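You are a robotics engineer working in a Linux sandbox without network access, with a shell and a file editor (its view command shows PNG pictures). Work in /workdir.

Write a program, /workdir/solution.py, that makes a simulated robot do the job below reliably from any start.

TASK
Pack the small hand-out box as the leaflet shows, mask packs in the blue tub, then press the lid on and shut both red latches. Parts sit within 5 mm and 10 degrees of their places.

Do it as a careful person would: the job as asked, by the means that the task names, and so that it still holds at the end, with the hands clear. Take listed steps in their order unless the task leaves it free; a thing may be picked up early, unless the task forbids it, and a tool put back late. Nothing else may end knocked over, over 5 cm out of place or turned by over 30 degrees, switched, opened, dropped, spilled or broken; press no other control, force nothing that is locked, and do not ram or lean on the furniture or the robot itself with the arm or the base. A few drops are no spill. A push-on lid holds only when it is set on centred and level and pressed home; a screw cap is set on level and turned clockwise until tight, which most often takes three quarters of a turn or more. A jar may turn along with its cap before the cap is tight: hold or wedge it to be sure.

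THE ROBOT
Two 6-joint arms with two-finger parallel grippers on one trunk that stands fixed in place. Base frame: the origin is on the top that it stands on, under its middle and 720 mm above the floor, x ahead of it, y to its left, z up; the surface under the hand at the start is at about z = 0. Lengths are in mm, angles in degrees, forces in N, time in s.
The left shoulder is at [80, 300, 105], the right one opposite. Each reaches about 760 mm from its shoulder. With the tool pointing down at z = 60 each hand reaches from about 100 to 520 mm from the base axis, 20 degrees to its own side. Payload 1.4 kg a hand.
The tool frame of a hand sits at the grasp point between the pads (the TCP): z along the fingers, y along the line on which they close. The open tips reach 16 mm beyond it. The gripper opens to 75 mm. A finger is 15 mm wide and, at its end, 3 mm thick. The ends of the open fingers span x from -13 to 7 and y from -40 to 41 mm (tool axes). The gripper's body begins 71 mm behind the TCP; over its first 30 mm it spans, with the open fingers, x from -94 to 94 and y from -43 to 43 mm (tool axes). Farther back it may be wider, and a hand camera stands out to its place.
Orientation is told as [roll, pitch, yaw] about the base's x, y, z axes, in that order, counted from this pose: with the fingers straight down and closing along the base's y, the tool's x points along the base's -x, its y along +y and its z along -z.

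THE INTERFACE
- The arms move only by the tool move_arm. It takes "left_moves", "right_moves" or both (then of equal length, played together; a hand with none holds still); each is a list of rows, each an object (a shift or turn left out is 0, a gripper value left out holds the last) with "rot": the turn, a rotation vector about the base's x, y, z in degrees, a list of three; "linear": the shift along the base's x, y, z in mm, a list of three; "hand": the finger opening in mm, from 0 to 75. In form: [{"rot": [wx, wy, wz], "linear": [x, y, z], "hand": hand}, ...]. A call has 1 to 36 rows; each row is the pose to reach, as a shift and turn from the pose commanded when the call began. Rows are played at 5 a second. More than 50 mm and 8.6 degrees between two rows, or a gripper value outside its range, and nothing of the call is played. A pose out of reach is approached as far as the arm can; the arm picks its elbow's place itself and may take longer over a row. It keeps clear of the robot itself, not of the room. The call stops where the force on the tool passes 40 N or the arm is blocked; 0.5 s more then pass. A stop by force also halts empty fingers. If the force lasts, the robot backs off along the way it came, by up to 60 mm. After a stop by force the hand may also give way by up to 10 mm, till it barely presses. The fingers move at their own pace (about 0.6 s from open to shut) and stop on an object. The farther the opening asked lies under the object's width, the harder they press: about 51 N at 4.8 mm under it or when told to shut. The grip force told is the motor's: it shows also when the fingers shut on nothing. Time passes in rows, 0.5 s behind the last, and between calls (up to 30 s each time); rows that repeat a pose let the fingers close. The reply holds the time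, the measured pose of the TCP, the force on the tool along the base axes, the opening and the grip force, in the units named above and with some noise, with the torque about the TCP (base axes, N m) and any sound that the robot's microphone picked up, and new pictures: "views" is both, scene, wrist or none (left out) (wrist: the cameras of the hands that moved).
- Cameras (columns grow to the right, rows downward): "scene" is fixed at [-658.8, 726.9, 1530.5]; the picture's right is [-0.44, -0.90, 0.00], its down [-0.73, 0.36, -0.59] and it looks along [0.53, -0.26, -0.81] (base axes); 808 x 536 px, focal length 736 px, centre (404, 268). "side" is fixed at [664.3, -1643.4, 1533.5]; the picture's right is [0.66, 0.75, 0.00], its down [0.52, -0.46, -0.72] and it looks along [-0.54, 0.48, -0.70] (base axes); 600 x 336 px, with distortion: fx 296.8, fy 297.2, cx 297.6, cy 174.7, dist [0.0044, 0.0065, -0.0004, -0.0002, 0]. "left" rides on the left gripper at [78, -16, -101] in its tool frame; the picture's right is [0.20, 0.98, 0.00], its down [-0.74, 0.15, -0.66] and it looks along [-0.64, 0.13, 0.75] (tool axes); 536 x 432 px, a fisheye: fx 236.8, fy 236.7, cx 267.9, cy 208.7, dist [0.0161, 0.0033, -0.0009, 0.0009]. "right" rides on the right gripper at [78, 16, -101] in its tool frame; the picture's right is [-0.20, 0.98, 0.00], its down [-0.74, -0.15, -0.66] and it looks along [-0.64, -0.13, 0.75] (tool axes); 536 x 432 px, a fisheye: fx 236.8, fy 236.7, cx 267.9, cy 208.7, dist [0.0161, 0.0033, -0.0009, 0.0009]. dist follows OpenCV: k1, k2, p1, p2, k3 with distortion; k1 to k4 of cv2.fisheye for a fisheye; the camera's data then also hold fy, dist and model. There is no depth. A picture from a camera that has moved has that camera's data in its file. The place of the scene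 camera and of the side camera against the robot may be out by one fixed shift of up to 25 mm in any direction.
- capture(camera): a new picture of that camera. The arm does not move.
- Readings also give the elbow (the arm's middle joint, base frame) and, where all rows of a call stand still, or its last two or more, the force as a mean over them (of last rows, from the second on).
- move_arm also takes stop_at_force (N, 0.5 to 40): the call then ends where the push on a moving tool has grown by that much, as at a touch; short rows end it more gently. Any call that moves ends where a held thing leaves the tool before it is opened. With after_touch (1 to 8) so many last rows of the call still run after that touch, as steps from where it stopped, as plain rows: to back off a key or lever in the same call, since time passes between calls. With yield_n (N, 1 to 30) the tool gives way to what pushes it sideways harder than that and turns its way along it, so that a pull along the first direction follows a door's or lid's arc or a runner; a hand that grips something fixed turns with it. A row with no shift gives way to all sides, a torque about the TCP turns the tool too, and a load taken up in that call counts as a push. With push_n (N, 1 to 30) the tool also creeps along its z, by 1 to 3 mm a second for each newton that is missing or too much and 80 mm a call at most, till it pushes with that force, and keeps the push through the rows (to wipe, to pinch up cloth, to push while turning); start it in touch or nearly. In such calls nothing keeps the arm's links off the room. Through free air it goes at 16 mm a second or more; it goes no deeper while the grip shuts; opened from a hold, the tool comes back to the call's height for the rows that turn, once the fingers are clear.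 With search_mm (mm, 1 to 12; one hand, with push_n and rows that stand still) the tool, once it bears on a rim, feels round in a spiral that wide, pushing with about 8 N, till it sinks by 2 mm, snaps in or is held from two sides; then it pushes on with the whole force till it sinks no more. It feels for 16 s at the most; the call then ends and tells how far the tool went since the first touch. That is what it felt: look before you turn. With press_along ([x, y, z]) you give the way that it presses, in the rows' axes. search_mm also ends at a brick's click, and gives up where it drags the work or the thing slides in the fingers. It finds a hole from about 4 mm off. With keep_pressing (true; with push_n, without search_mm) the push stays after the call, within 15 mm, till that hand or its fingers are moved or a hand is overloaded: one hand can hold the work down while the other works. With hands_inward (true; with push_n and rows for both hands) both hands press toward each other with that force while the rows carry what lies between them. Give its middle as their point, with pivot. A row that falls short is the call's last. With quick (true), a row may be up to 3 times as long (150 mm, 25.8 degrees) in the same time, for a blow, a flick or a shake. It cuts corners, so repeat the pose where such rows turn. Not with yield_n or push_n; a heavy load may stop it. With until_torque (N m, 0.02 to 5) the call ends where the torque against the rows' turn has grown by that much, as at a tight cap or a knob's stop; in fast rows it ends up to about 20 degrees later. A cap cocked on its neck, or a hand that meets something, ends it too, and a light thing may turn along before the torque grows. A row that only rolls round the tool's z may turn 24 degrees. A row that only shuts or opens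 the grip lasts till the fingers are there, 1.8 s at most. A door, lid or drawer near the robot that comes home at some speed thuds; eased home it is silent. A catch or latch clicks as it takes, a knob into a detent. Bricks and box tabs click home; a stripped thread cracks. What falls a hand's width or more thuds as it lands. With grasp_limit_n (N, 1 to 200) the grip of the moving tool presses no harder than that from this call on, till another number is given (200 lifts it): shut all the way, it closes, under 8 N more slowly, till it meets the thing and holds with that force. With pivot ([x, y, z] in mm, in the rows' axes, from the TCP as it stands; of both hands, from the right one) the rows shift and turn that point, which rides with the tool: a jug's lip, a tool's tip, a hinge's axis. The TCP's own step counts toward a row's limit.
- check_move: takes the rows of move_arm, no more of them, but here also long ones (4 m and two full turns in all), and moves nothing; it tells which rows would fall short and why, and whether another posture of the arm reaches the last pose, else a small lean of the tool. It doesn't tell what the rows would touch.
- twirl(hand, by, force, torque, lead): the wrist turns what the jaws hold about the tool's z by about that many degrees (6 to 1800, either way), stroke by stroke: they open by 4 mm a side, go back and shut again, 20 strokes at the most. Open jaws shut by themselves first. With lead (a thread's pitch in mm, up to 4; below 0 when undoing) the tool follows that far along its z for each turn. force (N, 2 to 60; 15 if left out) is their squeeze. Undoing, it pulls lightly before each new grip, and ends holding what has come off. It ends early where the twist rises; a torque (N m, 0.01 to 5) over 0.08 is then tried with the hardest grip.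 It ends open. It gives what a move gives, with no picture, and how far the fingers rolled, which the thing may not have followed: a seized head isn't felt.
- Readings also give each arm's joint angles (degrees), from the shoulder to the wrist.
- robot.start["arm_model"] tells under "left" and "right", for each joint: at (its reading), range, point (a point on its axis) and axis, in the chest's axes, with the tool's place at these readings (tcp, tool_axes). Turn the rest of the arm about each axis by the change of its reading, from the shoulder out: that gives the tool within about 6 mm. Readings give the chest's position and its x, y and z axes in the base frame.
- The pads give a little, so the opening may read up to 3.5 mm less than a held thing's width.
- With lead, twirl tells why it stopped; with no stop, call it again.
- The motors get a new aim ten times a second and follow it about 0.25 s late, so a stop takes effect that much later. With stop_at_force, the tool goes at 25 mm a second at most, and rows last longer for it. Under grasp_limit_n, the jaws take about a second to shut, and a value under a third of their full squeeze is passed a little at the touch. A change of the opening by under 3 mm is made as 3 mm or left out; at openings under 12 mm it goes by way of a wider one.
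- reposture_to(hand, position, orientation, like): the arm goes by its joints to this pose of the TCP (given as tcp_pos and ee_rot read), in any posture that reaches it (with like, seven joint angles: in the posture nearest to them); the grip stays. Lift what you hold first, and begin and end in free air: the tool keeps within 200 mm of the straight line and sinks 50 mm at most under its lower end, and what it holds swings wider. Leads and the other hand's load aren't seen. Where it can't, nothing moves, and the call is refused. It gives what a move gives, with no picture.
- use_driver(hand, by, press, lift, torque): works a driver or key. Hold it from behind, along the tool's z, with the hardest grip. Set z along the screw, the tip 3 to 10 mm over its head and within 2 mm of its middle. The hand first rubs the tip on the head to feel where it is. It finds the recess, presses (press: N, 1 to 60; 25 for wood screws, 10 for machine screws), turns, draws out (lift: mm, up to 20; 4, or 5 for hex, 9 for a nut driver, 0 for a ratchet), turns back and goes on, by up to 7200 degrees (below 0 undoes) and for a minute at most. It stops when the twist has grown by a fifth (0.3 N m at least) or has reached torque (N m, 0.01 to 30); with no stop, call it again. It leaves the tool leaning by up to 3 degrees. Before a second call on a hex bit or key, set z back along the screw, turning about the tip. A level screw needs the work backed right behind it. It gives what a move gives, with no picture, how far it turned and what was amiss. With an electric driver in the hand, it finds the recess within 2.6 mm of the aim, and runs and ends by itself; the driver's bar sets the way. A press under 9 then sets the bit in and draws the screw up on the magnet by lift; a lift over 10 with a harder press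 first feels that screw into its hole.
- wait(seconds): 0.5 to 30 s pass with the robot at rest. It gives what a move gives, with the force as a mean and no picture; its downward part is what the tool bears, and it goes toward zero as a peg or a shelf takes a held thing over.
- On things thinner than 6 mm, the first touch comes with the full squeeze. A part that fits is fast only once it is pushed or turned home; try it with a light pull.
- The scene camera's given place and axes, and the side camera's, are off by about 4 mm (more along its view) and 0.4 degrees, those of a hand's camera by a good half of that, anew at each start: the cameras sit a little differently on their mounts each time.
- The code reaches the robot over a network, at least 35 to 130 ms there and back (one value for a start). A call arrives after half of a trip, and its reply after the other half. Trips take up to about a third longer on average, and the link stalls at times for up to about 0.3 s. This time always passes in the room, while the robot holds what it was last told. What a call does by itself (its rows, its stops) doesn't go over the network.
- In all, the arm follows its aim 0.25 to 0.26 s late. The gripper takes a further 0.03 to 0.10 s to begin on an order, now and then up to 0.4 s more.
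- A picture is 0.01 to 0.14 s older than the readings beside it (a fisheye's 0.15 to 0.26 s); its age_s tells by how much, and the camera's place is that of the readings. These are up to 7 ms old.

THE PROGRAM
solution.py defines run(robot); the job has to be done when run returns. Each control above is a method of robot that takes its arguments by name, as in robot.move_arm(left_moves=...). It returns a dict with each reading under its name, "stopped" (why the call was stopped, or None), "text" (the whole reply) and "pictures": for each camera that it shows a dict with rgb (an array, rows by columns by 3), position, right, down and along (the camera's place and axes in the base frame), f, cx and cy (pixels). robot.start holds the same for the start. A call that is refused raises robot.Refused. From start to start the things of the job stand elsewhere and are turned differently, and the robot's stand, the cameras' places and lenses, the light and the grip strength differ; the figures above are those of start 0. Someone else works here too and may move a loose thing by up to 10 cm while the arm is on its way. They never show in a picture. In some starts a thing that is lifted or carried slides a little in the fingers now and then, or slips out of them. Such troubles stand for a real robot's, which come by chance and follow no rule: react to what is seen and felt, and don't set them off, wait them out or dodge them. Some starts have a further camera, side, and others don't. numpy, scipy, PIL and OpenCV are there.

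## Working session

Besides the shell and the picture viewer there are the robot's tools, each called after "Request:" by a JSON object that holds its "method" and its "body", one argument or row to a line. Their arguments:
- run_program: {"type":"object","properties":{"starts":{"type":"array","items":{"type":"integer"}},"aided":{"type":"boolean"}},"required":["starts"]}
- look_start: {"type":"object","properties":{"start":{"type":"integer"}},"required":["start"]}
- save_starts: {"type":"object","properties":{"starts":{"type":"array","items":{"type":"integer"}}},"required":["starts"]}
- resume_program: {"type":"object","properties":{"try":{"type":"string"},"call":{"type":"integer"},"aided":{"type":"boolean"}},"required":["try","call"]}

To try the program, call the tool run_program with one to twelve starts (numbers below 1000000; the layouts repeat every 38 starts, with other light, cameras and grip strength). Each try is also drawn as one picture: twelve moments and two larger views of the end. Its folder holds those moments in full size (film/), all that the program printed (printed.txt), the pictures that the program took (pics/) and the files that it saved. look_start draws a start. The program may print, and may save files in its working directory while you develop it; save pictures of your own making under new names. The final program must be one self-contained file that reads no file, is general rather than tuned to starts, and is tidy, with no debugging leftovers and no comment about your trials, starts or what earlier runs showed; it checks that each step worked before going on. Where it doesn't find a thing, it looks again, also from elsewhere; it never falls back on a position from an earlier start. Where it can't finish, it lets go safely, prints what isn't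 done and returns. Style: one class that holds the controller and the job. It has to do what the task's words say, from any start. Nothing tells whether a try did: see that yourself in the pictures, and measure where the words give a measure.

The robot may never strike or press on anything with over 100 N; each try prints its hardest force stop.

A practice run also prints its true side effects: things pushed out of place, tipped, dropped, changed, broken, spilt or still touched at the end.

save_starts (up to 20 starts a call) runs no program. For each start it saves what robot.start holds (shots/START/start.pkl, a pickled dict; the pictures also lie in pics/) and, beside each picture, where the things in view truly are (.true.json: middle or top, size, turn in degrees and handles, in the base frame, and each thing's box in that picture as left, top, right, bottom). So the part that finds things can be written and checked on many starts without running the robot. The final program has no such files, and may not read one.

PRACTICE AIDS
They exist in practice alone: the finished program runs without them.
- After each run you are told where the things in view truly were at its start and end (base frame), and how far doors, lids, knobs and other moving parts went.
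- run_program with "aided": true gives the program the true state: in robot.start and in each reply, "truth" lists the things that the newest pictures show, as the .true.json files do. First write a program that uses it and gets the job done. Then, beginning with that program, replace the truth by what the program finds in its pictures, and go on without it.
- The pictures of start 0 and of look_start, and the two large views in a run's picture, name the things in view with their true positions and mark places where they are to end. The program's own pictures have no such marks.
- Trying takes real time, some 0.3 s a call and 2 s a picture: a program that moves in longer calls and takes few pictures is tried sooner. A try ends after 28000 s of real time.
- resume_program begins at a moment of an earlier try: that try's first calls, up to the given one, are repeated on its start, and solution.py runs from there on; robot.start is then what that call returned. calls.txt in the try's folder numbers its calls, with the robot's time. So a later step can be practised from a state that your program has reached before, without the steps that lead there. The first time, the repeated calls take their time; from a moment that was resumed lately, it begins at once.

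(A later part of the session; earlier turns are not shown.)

```bash
cd /workdir/dev; cat plan.py
```

```text
from find import *

# ---------------------------------------------------------------- planning

# How far each kind goes straight down into its place.
ENTRY = {'tub': 50.0, 'mask': 46.0, 'wipes': 30.0, 'bottle': 30.0, 'lid': 14.0}
# The gap at each pad on the way to a thing and after letting it go.
OPEN, RELEASE = 7.0, 3.0
TIP = 16.5
# How far hand and load keep above all else on their way over the table.
HEADROOM = 16.0
# How far the hand may lean across its closing line when it takes a thing; the thing then tips to meet the pads.
LEANS = {'tub': (0, 12, 22, 32, 42), 'mask': (0, -12, 12, -22, 22, -32, 32), 'bottle': (0,), 'lid': (0, -10, 10)}
LEANS['wipes'] = LEANS['mask']
DRAG_LEANS = (0, -12, 12, -24, 24, -34, 34, -44, 44)
# The camera mast and the arms' feet.
FIXTURES = [slab(-51, 51, -51, 51, 0, 57), slab(-35, 35, -35, 35, 0, 96), slab(-90, 19, -19, 19, 0, 700)] + [
    b + (60, y, 0) for y in (-300, 300) for b in (slab(-40, 40, -105, 105, 0, 22), slab(-55, 55, -55, 55, 0, 140))]


class Grip:
    """A way to take a thing: the tool's pose G in the thing's frame, and the thickness between the pads.
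    The fingertips pass the point at by depth. A bar, which has no wall below it, is taken less deep when the hand leans."""

    def __init__(self, at, yaw, tilt, thickness, cost, depth, flip=0, bar=False):
        self.at, self.across = np.array(at, float), rz(yaw)[:, 1]
        self.G = pose(at, rz(yaw + flip) @ ry(tilt) @ DOWN) @ pose((0, 0, depth - TIP))
        self.thickness, self.cost, self.depth, self.bar = thickness, cost + (tilt / 30) ** 2, depth, bar

    def leaning(self, lean):
        return rotv(lean * np.cross(UP, self.across))

    def leaned(self, lean):
        return pose(self.at, self.leaning(lean)) @ pose(-self.at) @ self.G @ pose((0, 0, -self.bar * min(abs(lean) / 4, 5)))

    def opening(self, lean):
        if self.bar:
            return self.thickness + 2 * OPEN
        return (self.thickness + 2 * OPEN + 2 * self.depth * abs(np.sin(np.radians(lean)))) / np.cos(np.radians(lean))


TILTS = np.arange(-42, 43, 7)
GRIPS = {
    'bottle': [Grip((0, 0, 58), 0, t, 17.5, 0, 9.5) for t in TILTS],
    'lid': [Grip((x, 0, 31), 0, t, 18, abs(x) / 15, 13.5, bar=True) for t in TILTS for x in (0, -15, 15, -30, 30)],
    'tub': [Grip((54, y, 37), -90, t, 3, abs(y) / 40, 10.5, f) for t in TILTS[1:-1] for f in (0, 180) for y in np.arange(-72, 73, 18)]
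           + [Grip((x, 93, 37), 0, t, 3, 1 + abs(x) / 40, 10.5, f) for t in TILTS[1:-1] for f in (0, 180) for x in (0, -25, 25)],
    **{kind: [Grip((x, 0, 47), 0, t, thickness, (x / 25) ** 2, 11.5) for t in TILTS for x in (0, -17, 17, -32, 32)]
       for kind, thickness in (('mask', 18), ('wipes', 21))},
}


def turns(kind):
    """The turns that leave a thing looking the same."""
    return np.array([flat(0, 0, a) for a in range(0, 360, 15 if kind == 'bottle' else 180)])


def hand_points(width):
    """Points on the hand, each with the room that it wants."""
    along, back, thick = np.array(FINGER).T
    points = []
    for z in (16.5, 10, 4, -2, -9, -16, -23, -30, -38, -46, -54, -70):
        b, t = np.interp(-z, -along, back), np.interp(-z, -along, thick)
        points += [(x, s * (width / 2 + y), z, max(0, -z / 14 - 1)) for x in np.linspace(7, b, 2 + int((7 - b) / 14))
                   for s in (1, -1) for y in ((0, t) if x in (7, b) else (t,))]
    points += [(x, y, -78, 8) for x in (-90, -65, -40, -15, 5) for y in (-40, 0, 40)]
    points += [(80, y, -103, 22) for y in (-14, 14)] + [(35, 0, -108, 20)] + [(-44, 0, z, 48) for z in (-120, -165)]
    return np.array(points, float)


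def thing_points(thing, T):
    """Points round the bottom and the top of a thing at T."""
    low, high = thing.bounds
    V = corners(np.array([low, high if thing.kind != 'lid' else high * (1, 1, 0.3)]))
    parts = [spread(V, np.array([0, 2, 6, 4, 0]) + k, 14.0) for k in (0, 1)]
    P = np.vstack([V] + [V[a] + (V[b] - V[a]) * f for a, b, f in parts])
    return np.c_[apply(T, P), np.zeros(len(P))]


def carried(Ts, points):
    return np.swapaxes(Ts[:, :3, :3] @ points[:, :3].T, 1, 2) + Ts[:, None, :3, 3]


class Room:
    """Solids on the table as upright prisms. One that is as long as it is wide counts as round."""

    def __init__(self, placed):
        self.prisms = []
        for solids, T in [(FIXTURES, np.eye(4))] + placed:
            axis = T[:3, np.argmin(np.abs(T[2, :2]) + (0, 0.2))]
            R = rz(np.degrees(np.arctan2(axis[1], axis[0])))
            for solid in solids:
                P = apply(T, corners(solid)) @ R
                half = np.ptp(P, axis=0)[:2] / 2
                radius = half.min() if np.ptp(half) < 1 else 0
                self.prisms.append((R[:2, :2], (P.max(0) + P.min(0))[:2] / 2, half - radius, radius, P[:, 2].max()))

    def clearance(self, Ts, points, enough=12.0):
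        """For each pose, the least room that the points riding on it have."""
        P = carried(Ts, points)
        low = P[..., 2] - points[:, 3]
        lowest, span = low.min(1), (norm(points[:, :3]) + points[:, 3]).max() + enough
        out = np.minimum(lowest + 1, enough)
        for R, middle, half, radius, top in self.prisms:
            near = np.flatnonzero((lowest < top + enough) & (np.max(np.abs(Ts[:, :2, 3] @ R - middle) - half, 1) < span + radius))
            i, j = np.nonzero(low[near] < top + enough)
            if len(i):
                x, y = (np.abs(P[near[i], j, :2] @ R - middle) - half).T
                aside = np.where((x > 0) & (y > 0), np.hypot(x, y), np.maximum(x, y)) - radius - points[j, 3]
                np.minimum.at(out, near[i], np.maximum(aside, low[near[i], j] - top))
        return out


def leaflet_depth(Ts, points):
    """How deep the points come into the region where the leaflet stands."""
    P = carried(Ts, points)
    return np.max(np.minimum(P[..., 0] + points[:, 3] - 550 - 0.4 * P[..., 2], 200 - P[..., 1]), 1).clip(0)


def behind_latch(R, angle):
    """Where closed fingers, held as R, bear on a latch from outside when it stands at an angle; told from its hinge."""
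    edges = np.array([[(x, s * thick, z) for z, back, thick in FINGER for x in [(7.5, back)[k]]] for k in (0, 1) for s in (1, -1)]) @ R.T
    points = np.vstack([corners(part) for part in LATCH]) @ ry(angle)
    past = np.interp(angle, (-12, 90), (11, 6))
    inner = edges[np.argsort([np.interp(edges[:, 0, 2].max() + past, edge[:, 2], edge[:, 0]) for edge in edges])[:2]]
    height = points[-2, 2] - past - inner[:, 0, 2].mean()
    out = max(np.max(points[:, 0] - np.interp(points[:, 2] - height, edge[:, 2], edge[:, 0], left=99)) for edge in edges)
    return pose((out, -np.interp(points[-2, 2] - height, inner[0, :, 2], inner[:, :, 1].mean(0)), height), R)


def on_latch(R, angle):
    """Where closed fingers, held as R, stand on a latch's lip; told from its hinge."""
    tip = corners(slab(-10, 7.5, -2.8, 2.8, TIP, TIP)) @ R.T
    lowest = np.average(tip, 0, np.exp(-tip[:, 2]))
    return pose(ry(-angle) @ (27.7, 0, 11.5) - lowest, R)


def attitudes(tilts, spins):
    """Ways to hold the hand at a latch: tilted to point inward, leaning along the hinge, and spun."""
    return [(tilt, lean, ry(tilt) @ rx(lean) @ rz(spin) @ DOWN) for tilt in tilts for lean in range(-45, 46, 15) for spin in spins]


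class Carry:
    """One trip of a thing: who takes it and how, and where it goes. Both turns are of its like turns."""

    def __init__(self, cost=np.inf, hand=None, thing=None, grip=None, lean=0, turn=None, place=None, end_turn=None, drag=False):
        self.cost, self.hand, self.thing, self.grip, self.lean = cost, hand, thing, grip, lean
        self.turn, self.place, self.end_turn, self.drag = turn, place, end_turn, drag


def cheapest(carries):
    return min(carries, key=lambda carry: carry.cost, default=Carry())


class Planner(Finder):
    """A scene that can also work out how to carry its things."""

    def standing(self, *without):
        return [(t.solids + t.clear_solids, t.T) for t in self.things if not t.holder and t not in without]

    def readings(self, hand, Ts):
        return ik(hand, inv(self.foot(hand)) @ Ts) - self.errors[hand][:6]

    def eased(self, hand, T):
        """T, with the tool pitched outward as far as the wrist needs it."""
        axis = unit(np.cross(T[:3, 3] - shoulder(hand), UP))
        tries = np.tile(T, (45, 1, 1))
        tries[:, :3, :3] = Rotation.from_rotvec(np.outer(np.arange(45), axis), degrees=True).as_matrix() @ T[:3, :3]
        return tries[np.argmax(np.minimum(margin(self.readings(hand, tries)), 2))]

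    def aloft(self, hand, T, points):
        """T, raised until the points on the hand are clear of all that stands on the table."""
        top = max([75] + [apply(t.T, corners(t.bounds))[:, 2].max() for t in self.things if not t.holder])
        for _ in range(3):
            lowest = np.min(apply(T, points[:, :3])[:, 2] - points[:, 3])
            T = self.eased(hand, raised(T, max(top + HEADROOM - lowest, 0)))
        return T

    def climb(self, hand, T, points, least=0):
        """Poses from T straight up."""
        top = self.aloft(hand, raised(T, least), points)
        rises = np.linspace(0, top[2, 3] - T[2, 3], 2 + int((top[2, 3] - T[2, 3]) / 15))[1:-1]
        return [T] + [self.eased(hand, raised(T, rise)) for rise in rises] + [top]

    def route(self, hand, start, goal, points):
        """Tool poses from start to goal: up, across and down, drawing the hand in or out where the way asks for it."""
        up, down = self.climb(hand, start, points), self.climb(hand, goal, points)[::-1]
        a, b = ik(hand, up[-1]), ik(hand, down[0])
        room, found = Room(self.standing()), []
        for k, r in enumerate((None, 380, 300, 220)):
            bend = 0 if r is None else (ik(hand, polar(hand, 0, r, 170, -10)) - (a + b) / 2) * (0, 1, 1, 1, 1, 0)
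            shares = np.linspace(0, 1, 3 + int(np.abs(b - a).max() / 6))[1:-1]
            way = np.array([self.aloft(hand, fk(hand, a + (b - a) * f + bend * np.sin(np.pi * f) ** 0.7), points) for f in shares])
            fault = leaflet_depth(way, points).max() + np.max(12 - room.clearance(way, points)) * 4
            found.append((fault + 6 * k, way))
            if fault < 6:
                break
        return up + list(min(found, key=lambda f: f[0])[1]) + down

    def visit_costs(self, hand, Ts, room, width, straight):
        """What it costs to come down to each of the tool poses; infinite where the arm can't."""
        shape, Ts = Ts.shape[:-2], Ts.reshape(-1, 4, 4)
        q = self.readings(hand, Ts)
        slack = np.minimum(margin(q), margin(self.readings(hand, raised(Ts, straight))))
        cost, points = np.full(len(Ts), np.inf), hand_points(width)
        possible = np.flatnonzero((slack > 2) & (np.abs(q[:, 0]) < 112))
        for k in np.array_split(possible, 1 + len(possible) // 1000) if len(possible) else []:
            clear = room.clearance(Ts[k], points)
            cost[k] = np.where(clear > 1.2, 6 / clear.clip(1) + 4 / slack[k] + (np.maximum(55 - q[k, 2], 0) / 20) ** 2
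                               + (q[k, 5] / 130) ** 4 + leaflet_depth(Ts[k], points) / 15, np.inf)
        return cost.reshape(shape)

    def options(self, hand, kind, places, room, use, width, straight, lean=0):
        """For each place and grip: the cost of the best of the like turns, and that turn."""
        S = turns(kind)
        cost = np.full((len(places), len(GRIPS[kind]), len(S)), np.inf)
        if len(use):
            Ts = np.array(places)[:, None, None] @ S[None, None] @ np.array([GRIPS[kind][g].leaned(lean) for g in use])[None, :, None]
            cost[:, use] = self.visit_costs(hand, Ts, room, width, straight)
        return cost.min(2), S[cost.argmin(2)]

    def takes(self, hand, thing, use, leans):
        """For each grip: the cost of taking a thing where it is, with the best turn and lean."""
        kind = thing.kind
        room = Room(self.standing(thing) + [(thing.solids if kind == 'tub' else thing.clear_solids, thing.T)])
        found = [self.options(hand, kind, [thing.T], room, use, GRIPS[kind][0].opening(lean), 25, lean) for lean in leans]
        cost = np.array([c[0] + (lean / 14) ** 2 for (c, _), lean in zip(found, leans)])
        best = cost.argmin(0)
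        return cost.min(0) + [g.cost for g in GRIPS[kind]], [found[i][1][0, g] for g, i in enumerate(best)], np.array(leans)[best]

    def puts(self, hand, thing, places, use=None, straight=None, lean=0):
        use = range(len(GRIPS[thing.kind])) if use is None else use
        return self.options(hand, thing.kind, places, Room(self.standing(thing)), use, GRIPS[thing.kind][0].thickness + 2 * RELEASE,
                            ENTRY[thing.kind] if straight is None else straight, lean)

    def direct(self, things, places):
        """The cheapest way to carry one of the things to one of the places."""
        kind, found = things[0].kind, []
        for hand in SIDE:
            put, ends = self.puts(hand, things[0], places)
            for thing in things:
                take, starts, leans = self.takes(hand, thing, np.flatnonzero(np.isfinite(put).any(0)), LEANS[kind])
                p, g = np.unravel_index(np.argmin(put + take), put.shape)
                found.append(Carry(put[p, g] + take[g], hand, thing, GRIPS[kind][g], leans[g], starts[g], places[p], ends[p, g]))
        return cheapest(found)

    def free(self, thing, Ts):
        """Which of the poses leave room on the table all round a thing."""
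        points = thing_points(thing, np.eye(4))
        points = np.vstack([points, points * (0.5, 0.5, 1, 1)]) * (1, 1, 0, 0) + (0, 0, 20, 0)
        others = [t for t in self.things if not t.holder and t is not thing]
        room = Room([([b * (1, 1, 9) for b in t.solids + [t.bounds]], t.T) for t in others if t.T[2, 2] > 0.9]
                    + [([t.bounds], raised(t.T, 50)) for t in others if t.T[2, 2] <= 0.9])
        return room.clearance(Ts, points, 20) > 14

    def spots(self, thing):
        """Poses where a thing can be stood for a new grip: on the table and, for the tub, on the empty rack."""
        yaws = {'bottle': [0], 'tub': range(0, 180, 20), 'lid': range(0, 180, 20)}.get(thing.kind, range(0, 180, 30))
        spots = np.array([flat(x, y, a) for x in range(130, 540, 40) for y in range(-400, 600, 40) for a in yaws])
        spots = spots[leaflet_depth(spots, thing_points(thing, np.eye(4))) == 0]
        spots = spots[self.free(thing, spots)]
        box = next(t for t in self.things if t.kind == 'box')
        spots = spots[np.argsort(norm(spots[:, :2, 3] - box.T[:2, 3]) + 0.3 * norm(spots[:, :2, 3] - thing.T[:2, 3]))][:600]
        spots = list(spots[np.random.default_rng(0).permutation(len(spots))[:150]])
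        if thing.kind == 'tub' and not any(t.packed for t in self.things):
            spots += [box.T @ flat(14, 0, a, 28.2) for a in (70, 80, 90, 100, 110)]
        return spots

    def drags(self, thing):
        """Poses to which a thing can be slid toward the arms."""
        ends = []
        for d in [(x, y, 0, 0, 0, a) for x in range(-280, -20, 50) for y in range(-150, 151, 50) for a in range(-60, 61, 20)]:
            way = np.array([nudge(thing.T, np.multiply(d, f)) for f in (0.3, 0.65, 1)])
            ends.append(way)
        ends = np.array(ends)
        return list(ends[self.free(thing, ends.reshape(-1, 4, 4)).reshape(-1, 3).all(1), 2])

    def onward(self, thing, spots, places):
        """What it would cost to carry a thing on from each of the spots."""
        kind, cost = thing.kind, 25 + norm(np.array(spots)[:, :2, 3] - places[0][:2, 3]) / 30
        for hand in SIDE:
            put = self.puts(hand, thing, places)[0].min(0) + [g.cost for g in GRIPS[kind]]
            use = [g for g in np.argsort(put)[:14] if put[g] < np.inf]
            take = self.options(hand, kind, spots, Room(self.standing(thing)), use, GRIPS[kind][0].opening(0), 25)[0]
            cost = np.minimum(cost, (take + put).min(1))
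        return cost

    def relay(self, thing, places):
        """The cheapest first trip of a way over a free spot."""
        kind, spots, found = thing.kind, self.spots(thing), []
        onward = self.onward(thing, spots, places) if spots else None
        for hand in SIDE if spots else []:
            take, starts, leans = self.takes(hand, thing, range(len(GRIPS[kind])), LEANS[kind])
            put, ends = self.puts(hand, thing, spots, [g for g in np.argsort(take)[:24] if take[g] < np.inf], 15)
            total = put + take + onward[:, None]
            p, g = np.unravel_index(np.argmin(total), total.shape)
            found.append(Carry(total[p, g], hand, thing, GRIPS[kind][g], leans[g], starts[g], spots[p], ends[p, g]))
        return cheapest(found)

    def draw_near(self, thing, places):
        """The cheapest way to draw a thing nearer over the table."""
        ends = np.array(self.drags(thing))
        if not len(ends):
            return Carry()
        return self.slide(thing, ends, self.onward(thing, ends, places) + np.array([norm(gap(T, thing.T)) for T in ends]) / 100)

    def slide(self, thing, ends, onward):
        """The cheapest way to slide a thing to one of the ends, each with its onward cost."""
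        kind, found = thing.kind, []
        for hand in SIDE:
            take, starts, leans = self.takes(hand, thing, range(len(GRIPS[kind])), DRAG_LEANS)
            for g in [g for g in np.argsort(take)[:6] if take[g] < np.inf]:
                tools = ends @ starts[g] @ GRIPS[kind][g].leaned(leans[g])
                total = self.visit_costs(hand, tools, Room(self.standing(thing)), 35, 20) + onward + take[g] / 2
                p = np.argmin(total)
                found.append(Carry(total[p], hand, thing, GRIPS[kind][g], leans[g], starts[g], ends[p], starts[g], drag=True))
        return cheapest(found)

    def choose(self, things, places):
        """The next trip that brings one of the things to one of the places, or nearer to it."""
        best = self.direct(things, places)
        if best.cost < 11:
            return best
        things = sorted(things, key=lambda t: norm(t.T[:2, 3] - places[0][:2, 3]))
        other = Carry()
        for thing in things:
            if other.cost > 20:
                other = cheapest([other, self.relay(thing, places)] + [self.draw_near(thing, places) for _ in range(thing.kind == 'lid')])
        return other if other.cost + 3 < best.cost else best

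    def latching(self, hinge):
        """What it costs to shut a latch, with the hand and its attitudes to swing the latch up and to press it home."""
        room, found = Room([]), []
        swings, presses = attitudes(range(5, 41, 7), range(-90, 91, 30)), attitudes(range(-16, 25, 8), (0, 90, -90, 180))
        arcs = hinge @ np.array([[pose((8, 0, 0)) @ behind_latch(R, -12), behind_latch(R, 35), behind_latch(R, 85)] for _, _, R in swings])
        lips = hinge @ np.array([on_latch(R, 82) for _, _, R in presses])
        for hand in SIDE:
            swing = self.visit_costs(hand, arcs, room, 0, 15).max(1) + [((tilt - 30) / 14) ** 2 + (lean / 30) ** 2 for tilt, lean, _ in swings]
            press = self.visit_costs(hand, lips, room, 0, 15) + [((tilt - 10) / 12) ** 2 + (lean / 16) ** 2 for tilt, lean, _ in presses]
            R = swings[np.argmin(swing)][2]
            press += [norm(vec(R.T @ P)) / 150 for _, _, P in presses]
            found.append((swing.min() + press.min(), hand, R, presses[np.argmin(press)][2]))
        return min(found, key=lambda plan: plan[0])

    def make_room(self, lid, home):
        """The way to slide the closed box to a pose near its home, if a latch can't be got at where it stands."""
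        def cost(T):
            return sum(self.latching(T @ turn @ HINGE)[0] for turn in turns('lid'))

        if cost(lid.T) < 16:
            return None
        ends = np.array([nudge(home, (x, y, 0, 0, 0, a)) @ flat(0, 0, 0, SEAT) for x in (0, 20) for y in (-20, 0, 20) for a in (-14, 0, 14)])
        ends = np.array([min(T @ turns('lid'), key=lambda T: norm(gap(T, lid.T))) for T in ends])
        carry = self.slide(lid, ends, np.array([cost(T) + norm(gap(T, lid.T)) / 40 for T in ends]))
        return carry if carry.cost < cost(lid.T) else None
```

```bash
cd /workdir/dev; cat see.py
```

```text
from shapes import *

# ---------------------------------------------------------------- pictures

ROWS = 304


def hull(V, eye):
    """Those of the points V that make their outline as seen from eye, in order."""
    d = unit(V.mean(0) - eye)
    u = unit(np.cross(d, (0.31, 0.52, 0.8)))
    Q = (V - eye) @ np.column_stack([u, np.cross(d, u), d])
    order = cv2.convexHull((1000 * Q[:, :2] / np.maximum(Q[:, 2:], 1)).astype(np.float32), returnPoints=False).ravel()
    return np.r_[order, order[0]]


def spread(V, order, step):
    """Evenly spaced places along a polyline: the two ends of each one's segment and its share of it."""
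    a, b = order[:-1], order[1:]
    length = norm(V[b] - V[a])
    run = np.r_[0, np.cumsum(length)]
    n = max(1, int(run[-1] / step))
    s = (np.arange(n) + 0.5) * run[-1] / n
    k = np.searchsorted(run, s) - 1
    return a[k], b[k], ((s - run[k]) / length[k])[:, None]


def sample(image, uv):
    uv = uv.astype(np.float32)
    if uv.ndim == 2:
        return sample(image, uv[:, None])[:, 0]
    return cv2.remap(image, uv[..., 0], uv[..., 1], cv2.INTER_LINEAR, borderMode=cv2.BORDER_CONSTANT)


def ramp(x, low, high):
    return np.clip((x - low) / (high - low), 0, 1)


class Shot:
    """A hand camera's picture: its lens, its colour maps and the arm's readings."""

    def __init__(self, hand, reply):
        pic = reply['pictures'][hand]
        self.hand, self.width = hand, reply[hand + '_width']
        self.q = ik(hand, read_pose(reply, hand))
        self.focal, self.centre = np.array([pic['f'], pic['fy']]), np.array([pic['cx'], pic['cy']])
        self.dist = np.r_[np.array(pic['dist'])[::-1], 1]
        self.rgb = pic['rgb'][:ROWS]
        self.slack = np.zeros(6)
        self.T = self.tool = self.clear = self.maps = self.patches = None

    def pixels(self, Q):
        r = np.hypot(Q[..., 0], Q[..., 1]) + 1e-9
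        angle = np.arctan2(r, Q[..., 2])
        bent = angle * np.polyval(self.dist, np.minimum(angle * angle, 2.5))
        return Q[..., :2] * (bent / r)[..., None] * self.focal + self.centre

    def project(self, P):
        return self.pixels((P - self.T[:3, 3]) @ self.T[:3, :3])

    def sees(self, uv):
        return sample(self.clear, uv) > 0.9

    def mask_hand(self):
        """Marks the pixels that lie in the lens's circle and not on the hand."""
        hidden = np.zeros(self.rgb.shape[:2], np.uint8)
        eye = apply(inv(self.tool), self.T[:3, 3])
        for V in [finger(self.width, s, k) for s in (1, -1) for k in range(3)] + [corners(slab(-90, 10, -48, 48, -75, -60))]:
            a, b, f = spread(V, hull(V, eye), 2.0)
            cv2.fillPoly(hidden, [self.project(apply(self.tool, V[a] + (V[b] - V[a]) * f)).astype(np.int32)], 1)
        clear = np.zeros_like(hidden)
        cv2.circle(clear, tuple(self.centre.astype(int)), 260, 1, -1)
        clear[:2] = clear[-2:] = 0
        self.clear = (clear * (1 - cv2.dilate(hidden, np.ones((9, 9), np.uint8)))).astype(np.float32)

    def table_colours(self):
        x, y = np.meshgrid(np.arange(100, 520, 12.0), np.arange(-450, 600, 12.0))
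        uv = self.project(np.c_[x.ravel(), y.ravel(), np.zeros(x.size)])
        uv = uv[self.sees(uv)]
        return sample(cv2.blur(self.rgb, (3, 3)), uv).astype(float) if len(uv) else np.zeros((0, 3))

    def develop(self, tint):
        """Contrast maps to find edges in, and maps of how much each pixel looks like each kind of thing."""
        image = cv2.GaussianBlur(self.rgb.astype(np.float32), (0, 0), 0.7) / tint.astype(np.float32)
        level = np.percentile(image.mean(2)[self.clear > 0], 75)
        R, G, B = cv2.split(image / np.float32(level))
        Y = (R + G + B) / 3
        near, wide = cv2.GaussianBlur(Y, (0, 0), 3) + 0.1, cv2.GaussianBlur(Y, (0, 0), 10) + 0.1
        self.maps = [Y / wide, (G - R - 2 * np.maximum(B - G, 0)) / near, (B - R) / near, (R - B) / near, (R - G) / near,
                     -Y / wide, 3 * Y / wide]
        self.tones = np.dstack([R, G, B]) / near[..., None]
        u, v = (R - G) / (Y + 0.05), (G - B) / (Y + 0.05)
        blue = ramp(-u, 0.08, 0.22) * ramp(-v, 0.03, 0.13)
        self.hues = {GREEN: ramp(-u, 0.15, 0.35) * ramp(v, 0, 0.12), BLUE: blue, DARK: blue,
                     ORANGE: ramp(u, 0.25, 0.45) * ramp(v, 0.17, 0.32), RED: ramp(u, 0.35, 0.65) * ramp(-v, -0.3, -0.17)}
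        lights = {GREEN: ramp(Y, 0.15, 0.3), BLUE: ramp(Y, 0.4, 0.6), DARK: ramp(-Y, -0.65, -0.45), ORANGE: ramp(Y, 0.25, 0.45), RED: 1}
        self.patches = {colour: self.hues[colour] * light for colour, light in lights.items()}

    def contrast(self, colour, uv, n, half, offsets):
        """How much each offset along n looks like the end of a patch of that colour or, with a half width, like a bright strip."""
        def at(o):
            return uv[:, None] + n[:, None] * o[..., None]

        def fall(image, o):
            return sample(image, at(o - 0.8)) - sample(image, at(o + 0.8))

        offsets, image = np.broadcast_to(offsets, (len(uv), len(offsets))), self.maps[colour]
        if half.max() > 0:
            half = np.maximum(half, 1.2)[:, None]
            return np.sqrt(np.maximum(fall(image, offsets + half), 0) * np.maximum(-fall(image, offsets - half), 0))
        found = np.maximum(fall(image, offsets), 0)
        if colour in self.hues and colour != DARK:
            found += 0.35 * norm(fall(self.tones, offsets)) * sample(self.hues[colour], at(offsets - 2.2))
        return found


# ---------------------------------------------------------------- what is where

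# An arm's errors: joint zeros, shift and tilt of its foot, the camera's mount, sag, joint gains.
ARM_SPREAD = np.array([1, 1, 1.2, 4, 3, 2.5] + [15, 10, 10, 0.7, 0.8] + [2.6, 2.6, 2.6, 0.25, 0.25, 0.25] + [0.1, 0.1, 0.35] + [0.006] * 6)
ARM_MEAN = np.array([0, 0.4, -0.6, 0, 0, 0] + [0, 0, -2, 0, -0.7] + [0, 0, 0, -0.1, -0.2, 0] + [-0.03, 0.03, 0.3]
                    + [-0.004, -0.001, 0.006, -0.002, 0.005, -0.001])
# What changes in them from one posture to the next.
ARM_DRIFT = np.array([0.06, 0.06, 0.08, 0.15, 0.15, 0.15] + [0.4, 0.4, 0.3] + [0] * 17)
MOUNT = slice(11, 17)
NA = len(ARM_SPREAD)
SLACK = np.array([0.5, 0.5, 0.5, 0.15, 0.15, 0.15])
STANDING = np.array([12, 12, 0.3, 0.15, 0.15, 8])
EDGE_NOISE = 1.3


def joint_terms(q):
    """How each of the zeros, sags and gains bears on each joint."""
    lean, fore, pitch = np.radians([q[1], q[1] + q[2] - 90, q[1] + q[2] + q[3] - 180])
    wrist = -1.7 * np.sin(pitch)
    elbow = 4.9 * np.cos(fore - 0.24) + wrist
    sag = np.zeros((6, 3))
    sag[1, 0], sag[2, 1], sag[3, 2] = 8.5 * np.sin(lean) + elbow - 8.5, elbow - 5, wrist
    return np.hstack([np.eye(6), np.zeros((6, 11)), sag, np.diag(q - (0, 25, 73, 80, 90, 0))])


def pivoted(T, about):
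    """The nudges of T for shifts and for turns about a point, as columns."""
    A = np.eye(6)
    A[:3, 3:] = np.radians(np.cross(np.eye(3), T[:3, 3] - about)).T
    return A


class Thing:
    """Something of the job. T is its pose in the base frame, or in the tool frame of its holder."""

    def __init__(self, kind, T):
        self.kind, self.T = kind, T
        self.holder = self.grip = None
        self.packed = False
        self.marks, self.solids, self.clear_solids = MARKS[kind], SOLIDS[kind], CLEAR_SOLIDS.get(kind, [])
        self.bounds = BOUNDS[kind]


class Scene:
    """One joint estimate of the arms' errors and the things' poses, fitted to edges in the pictures."""

    def __init__(self, start):
        self.errors = {hand: ARM_MEAN for hand in SIDE}
        self.mount, self.tint, self.greys = {}, {}, {hand: [] for hand in SIDE}
        for hand in SIDE:
            pic = start['pictures'][hand]
            axes = Rotation.from_matrix(np.column_stack([pic['right'], pic['down'], pic['along']])).as_matrix()
            self.mount[hand] = inv(read_pose(start, hand)) @ pose(pic['position'], axes)
        self.things = []
        self.cov = np.diag(np.tile(ARM_SPREAD, 2) ** 2)
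        for hand in SIDE:
            A = np.zeros((3, 2 * NA))
            A[:, self.columns(hand)] = self.sensitivity(hand, ik(hand, polar(hand, 0, 340, 130)), np.eye(4))[:3]
            A[:, self.columns(hand)[MOUNT]] = 0
            self.cov = np.linalg.inv(np.linalg.inv(self.cov) + A.T @ A / 5.0 ** 2)

    def columns(self, what):
        if isinstance(what, str):
            return NA * list(SIDE).index(what) + np.arange(NA)
        return 2 * NA + 6 * self.things.index(what) + np.arange(6)

    def add(self, kind, T, spread_=STANDING):
        thing = Thing(kind, T)
        self.things.append(thing)
        self.cov = np.pad(self.cov, (0, 6))
        self.doubt(thing, spread_)
        return thing

    def remove(self, thing):
        columns = self.columns(thing)
        self.cov = np.delete(np.delete(self.cov, columns, 0), columns, 1)
        self.things.remove(thing)

    def doubt(self, what, by, anew=False):
        columns = self.columns(what)
        if anew:
            self.cov[columns] = self.cov[:, columns] = 0
        self.cov[columns, columns] += np.square(by)

    def loosen(self, things, by, about):
        """Allows that the things have moved as one, by a shift and a turn about a point."""
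        A = np.zeros((len(self.cov), 6))
        for thing in things:
            A[self.columns(thing)] = pivoted(thing.T, about)
        self.cov = self.cov + (A * np.square(by)) @ A.T

    def foot(self, hand):
        e, at = self.errors[hand], pose(shoulder(hand))
        return nudge(at, np.r_[e[6:11], 0]) @ inv(at)

    def true_pose(self, hand, q):
        """Where the tool really is when its joints read q."""
        return self.foot(hand) @ fk(hand, q + joint_terms(q) @ self.errors[hand])

    def joints_for(self, hand, T):
        """What the joints read when the tool really is at T."""
        true = ik(hand, inv(self.foot(hand)) @ T)
        return true - joint_terms(true - self.errors[hand][:6]) @ self.errors[hand]

    def sensitivity(self, hand, q, mount):
        """The nudge of a frame on the tool for each of the arm's errors."""
        terms = joint_terms(q)
        points, axes, tool = chain(hand, q + terms @ self.errors[hand])
        at, R = apply(tool, mount[:3, 3]), tool[:3, :3]
        A = np.vstack([np.radians(np.cross(axes, at - points)).T, axes.T]) @ terms
        A[:3, 6:9], A[3:5, 9:11] = np.eye(3), np.eye(2)
        A[:3, 9:11] = np.radians(np.cross(np.eye(3)[:2], at - points[0])).T
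        A[:3, 11:14] = A[3:, 14:17] = R
        return A

    def aim(self, shot):
        shot.tool = nudge(self.true_pose(shot.hand, shot.q), shot.slack)
        shot.T = shot.tool @ nudge(self.mount[shot.hand], self.errors[shot.hand][MOUNT])

    def shot(self, hand, reply):
        shot = Shot(hand, reply)
        self.aim(shot)
        shot.mask_hand()
        colours = shot.table_colours()
        colours = colours[(colours.min(1) > 50) & (colours.max(1) < 250)]
        self.greys[hand].append(colours[::4] / colours[::4].mean(1, keepdims=True))
        greys = np.vstack(self.greys[hand][:12])
        shot.develop(np.median(greys, 0) if len(greys) > 30 else np.ones(3))
        return shot

    def place(self, thing, shot):
        return shot.tool @ thing.T if thing.holder else thing.T

    def hidden(self, shot, P, owner=None):
        """Which of the points lie behind a solid thing."""
        eye, out = shot.T[:3, 3], np.zeros(len(P), bool)
        for thing in self.things:
            if thing.holder not in (None, shot.hand):
                continue
            back = inv(self.place(thing, shot))
            boxes, start = np.array(thing.solids + thing.clear_solids * (thing.kind == 'lid')), apply(back, eye)
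            ray = apply(back, P) - start + 1e-6
            ends = (boxes[None] - start) / ray[:, None, None]
            enter, leave = ends.min(2).max(2), ends.max(2).min(2)
            own = owner == self.things.index(thing)
            behind = (enter < leave) & (leave > 0) & (enter < (1 - np.where(own, 12, 1) / norm(ray))[:, None])
            behind[own, len(thing.solids):] = False
            out |= behind.any(1)
        return out

    def edges(self, shot, things):
        """Points along the things' marks that the shot can show, with the direction across each mark."""
        eye, parts = shot.T[:3, 3], []
        for thing in things:
            T = self.place(thing, shot)
            local = apply(inv(T), eye)
            if thing.holder not in (None, shot.hand) or norm(local) > (800 if thing.kind == 'box' else 650):
                continue
            for k, (colour, half, V, facing) in enumerate(thing.marks):
                if half < 0 and shot.width > 1:
                    continue
                order = np.arange(len(V)) if half else hull(V, local)
                a, b, f = spread(V, order, 3.0 if colour == ORANGE or half < 0 else 6.0)
                P = V[a] + (V[b] - V[a]) * f
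                across = unit(np.cross(V[b] - V[a], P - local))
                if np.sum(across * (P - V.mean(0))) < 0:
                    across = -across
                part = np.c_[P, apply(T, P), across @ T[:3, :3].T,
                             np.tile((self.things.index(thing), colour, half, k), (len(P), 1)), a, b, f]
                parts.append(part[np.sum(unit(P * facing) * unit(local - P), 1) > 0.36] if facing else part)
        E = np.vstack(parts) if parts else np.zeros((0, 16))
        if len(E):
            E = E[shot.sees(shot.project(E[:, 3:6])) | (E[:, 11] < 0)]
        if len(E):
            E = E[~self.hidden(shot, E[:, 3:6], E[:, 9])]
        uv = shot.project(E[:, 3:6])
        step = shot.project(E[:, 3:6] + E[:, 6:9]) - uv
        return dict(local=E[:, :3], P=E[:, 3:6], across=E[:, 6:9], owner=E[:, 9].astype(int), colour=E[:, 10].astype(int),
                    uv=uv, n=unit(step), scale=norm(step), half=E[:, 11] * norm(step), mark=E[:, 12].astype(int), abf=E[:, 13:])

    def responses(self, shot, e, offsets):
        out = np.zeros((len(e['uv']), len(offsets)), np.float32)
        for colour, strip in set(zip(e['colour'], e['half'] > 0)):
            k = (e['colour'] == colour) & ((e['half'] > 0) == strip)
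            out[k] = shot.contrast(colour, e['uv'][k], e['n'][k], e['half'][k], offsets)
        return out

    def measure(self, shot, things, reach):
        """Each edge point with how far off the picture shows it (pixels) and how clearly."""
        e = self.edges(shot, things)
        offsets = np.arange(-reach, reach + 0.1, 0.5)
        found = self.responses(shot, e, offsets)
        rows, last = np.arange(len(found)), len(offsets) - 2
        k = np.clip(np.argmax(found * np.exp(-(offsets / reach) ** 2), 1), 1, last)
        for _ in range(2):
            k = np.clip(k + np.sign(found[rows, k + 1] - found[rows, k]).clip(0).astype(int) - (found[rows, k - 1] > found[rows, k]), 1, last)
        a, b, c = found[rows, k - 1], found[rows, k], found[rows, k + 1]
        e['off'] = offsets[k] + 0.5 * np.clip(0.5 * (a - c) / np.minimum(a - 2 * b + c, -1e-6), -1, 1)
        e['clarity'] = ramp(b, 0.025, np.where(e['colour'] == GREY, 0.08, 0.16)) * (b >= np.maximum(a, c))
        e['good'] = e['clarity'] * ramp(np.abs(e['off']) / np.maximum(e['scale'], 1.2), 1.6, 0.8)
        return e

    def slopes(self, e, about):
        """Pixels that each edge point moves across its mark for a nudge about a point."""
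        g = e['across'] * e['scale'][:, None]
        return np.hstack([g, np.radians(np.cross(e['P'] - about, g))])

    def jacobian(self, shot, e):
        """Pixels that each edge point moves for each unknown; the last six columns are for the shot's own slack."""
        J = np.zeros((len(e['uv']), len(self.cov) + 6))
        arm = self.columns(shot.hand)
        J[:, arm] = -self.slopes(e, shot.T[:3, 3]) @ self.sensitivity(shot.hand, shot.q, self.mount[shot.hand])
        J[:, -6:] = -self.slopes(e, shot.tool[:3, 3])
        for owner in np.unique(e['owner']):
            thing, k = self.things[owner], np.flatnonzero(e['owner'] == owner)
            slopes = self.slopes(e, self.place(thing, shot)[:3, 3])[k]
            if thing.holder:
                slopes = (slopes.reshape(-1, 3) @ shot.tool[:3, :3]).reshape(-1, 6)
                J[np.ix_(k, np.setdiff1d(np.arange(J.shape[1]), arm[MOUNT]))] = 0
            J[np.ix_(k, self.columns(thing))] = slopes
        return J

    def shift(self, step):
        for hand in SIDE:
            self.errors[hand] = self.errors[hand] + step[self.columns(hand)]
        for thing in self.things:
            thing.T = nudge(thing.T, step[self.columns(thing)])

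    def state(self):
        return dict(self.errors), list(self.things), [thing.T for thing in self.things], self.cov.copy()

    def restore(self, state):
        self.errors, self.things, self.cov = dict(state[0]), list(state[1]), state[3].copy()
        for thing, T in zip(self.things, state[2]):
            thing.T = T

    def seek(self, shot, things):
        """Searches all that is still in doubt for the best match with one picture, and goes there."""
        self.aim(shot)
        e = self.edges(shot, things)
        if len(e['uv']) < 12:
            return
        offsets = np.arange(-40, 40.1, 0.5)
        found = np.minimum(self.responses(shot, e, offsets), np.where(e['colour'] == GREY, 0.15, 0.4)[:, None])
        found = cv2.GaussianBlur(found, (0, 1), 2.5)
        found[:, [0, -1]] = 0
        L = np.linalg.cholesky(self.cov)
        U, S, V = (part[..., :8] if i < 2 else part[:8] for i, part in enumerate(np.linalg.svd(self.jacobian(shot, e)[:, :-6] @ L, False)))
        rng, rows = np.random.default_rng(0), np.arange(len(found))
        tries = np.vstack([np.zeros(8), rng.normal(size=(5000, 8))])
        for width in 0.55 ** np.arange(1, 8):
            at = np.clip(np.round(2 * (tries @ (U * S).T - offsets[0])).astype(int), 0, len(offsets) - 1)
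            best = tries[np.argsort(0.05 * np.sum(tries ** 2, 1) - found[rows, at].sum(1))[:40]]
            tries = np.vstack([best, best[rng.integers(0, 40, 1500)] + rng.normal(size=(1500, 8)) * width])
        self.shift(L @ V.T @ best[0])
        self.aim(shot)

    def fit(self, shots, things, reaches=(5, 4, 3, 3), keep=True):
        """Draws the estimate toward the pictures. With keep, what they tell is also counted as known from now on."""
        prior = np.linalg.inv(self.cov)
        n = len(prior)
        moved = np.concatenate([np.zeros(n)] + [shot.slack for shot in shots])
        for reach in reaches:
            H = np.zeros((len(moved), len(moved)))
            H[:n, :n], H[n:, n:] = prior, np.diag(np.tile(SLACK, len(shots)) ** -2)
            pull = -H @ moved
            for i, shot in enumerate(shots):
                self.aim(shot)
                e = shot.e = self.measure(shot, things, reach)
                J, k = self.jacobian(shot, e), np.r_[:n, n + 6 * i + np.arange(6)]
                weight = e['w'] = e['clarity'] / (1 + (e['off'] / (0.45 * reach)) ** 2) ** 2 / EDGE_NOISE ** 2
                H[np.ix_(k, k)] += J.T @ (J * weight[:, None])
                pull[k] += J.T @ (weight * e['off'])
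            step = np.linalg.solve(H, pull)
            moved += step
            self.shift(step)
            for i, shot in enumerate(shots):
                shot.slack = moved[n + 6 * i:n + 6 * i + 6].copy()
                self.aim(shot)
        if keep:
            self.cov = np.linalg.inv(H)[:n, :n]

    def support(self, shots, thing):
        """The share of a thing's edge points that the pictures bear out, and how many of them they could show."""
        found = [self.measure(shot, [thing], 3) for shot in shots]
        good = np.concatenate([e['good'] for e in found])
        return good.sum() / max(len(good), 1), len(good)

    def snap(self, shots, thing, axes, reaches=(8, 5, 3, 3)):
        """Draws one thing alone toward the pictures. The columns of axes are the nudges that it may take, each as large
        as is likely. Returns how much the pictures speak for the pose that it comes to."""
        moved = np.zeros(axes.shape[1])
        for reach in reaches:
            H, pull, evidence = np.eye(len(moved)), -moved, 0
            for shot in shots:
                e = self.measure(shot, [thing], reach)
                J = self.slopes(e, self.place(thing, shot)[:3, 3])
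                J = (J.reshape(-1, 3) @ (shot.tool[:3, :3] if thing.holder else np.eye(3))).reshape(-1, 6) @ axes
                weight = e['clarity'] / (1 + (e['off'] / (0.45 * reach)) ** 2) ** 2 / EDGE_NOISE ** 2
                H, pull = H + J.T @ (J * weight[:, None]), pull + J.T @ (weight * e['off'])
                evidence += np.sum((e['good'] - 0.45) * np.minimum(e['scale'], 1.5))
            step = np.linalg.solve(H, pull)
            moved, thing.T = moved + step, nudge(thing.T, axes @ step)
        return evidence - 0.5 * moved @ moved
```

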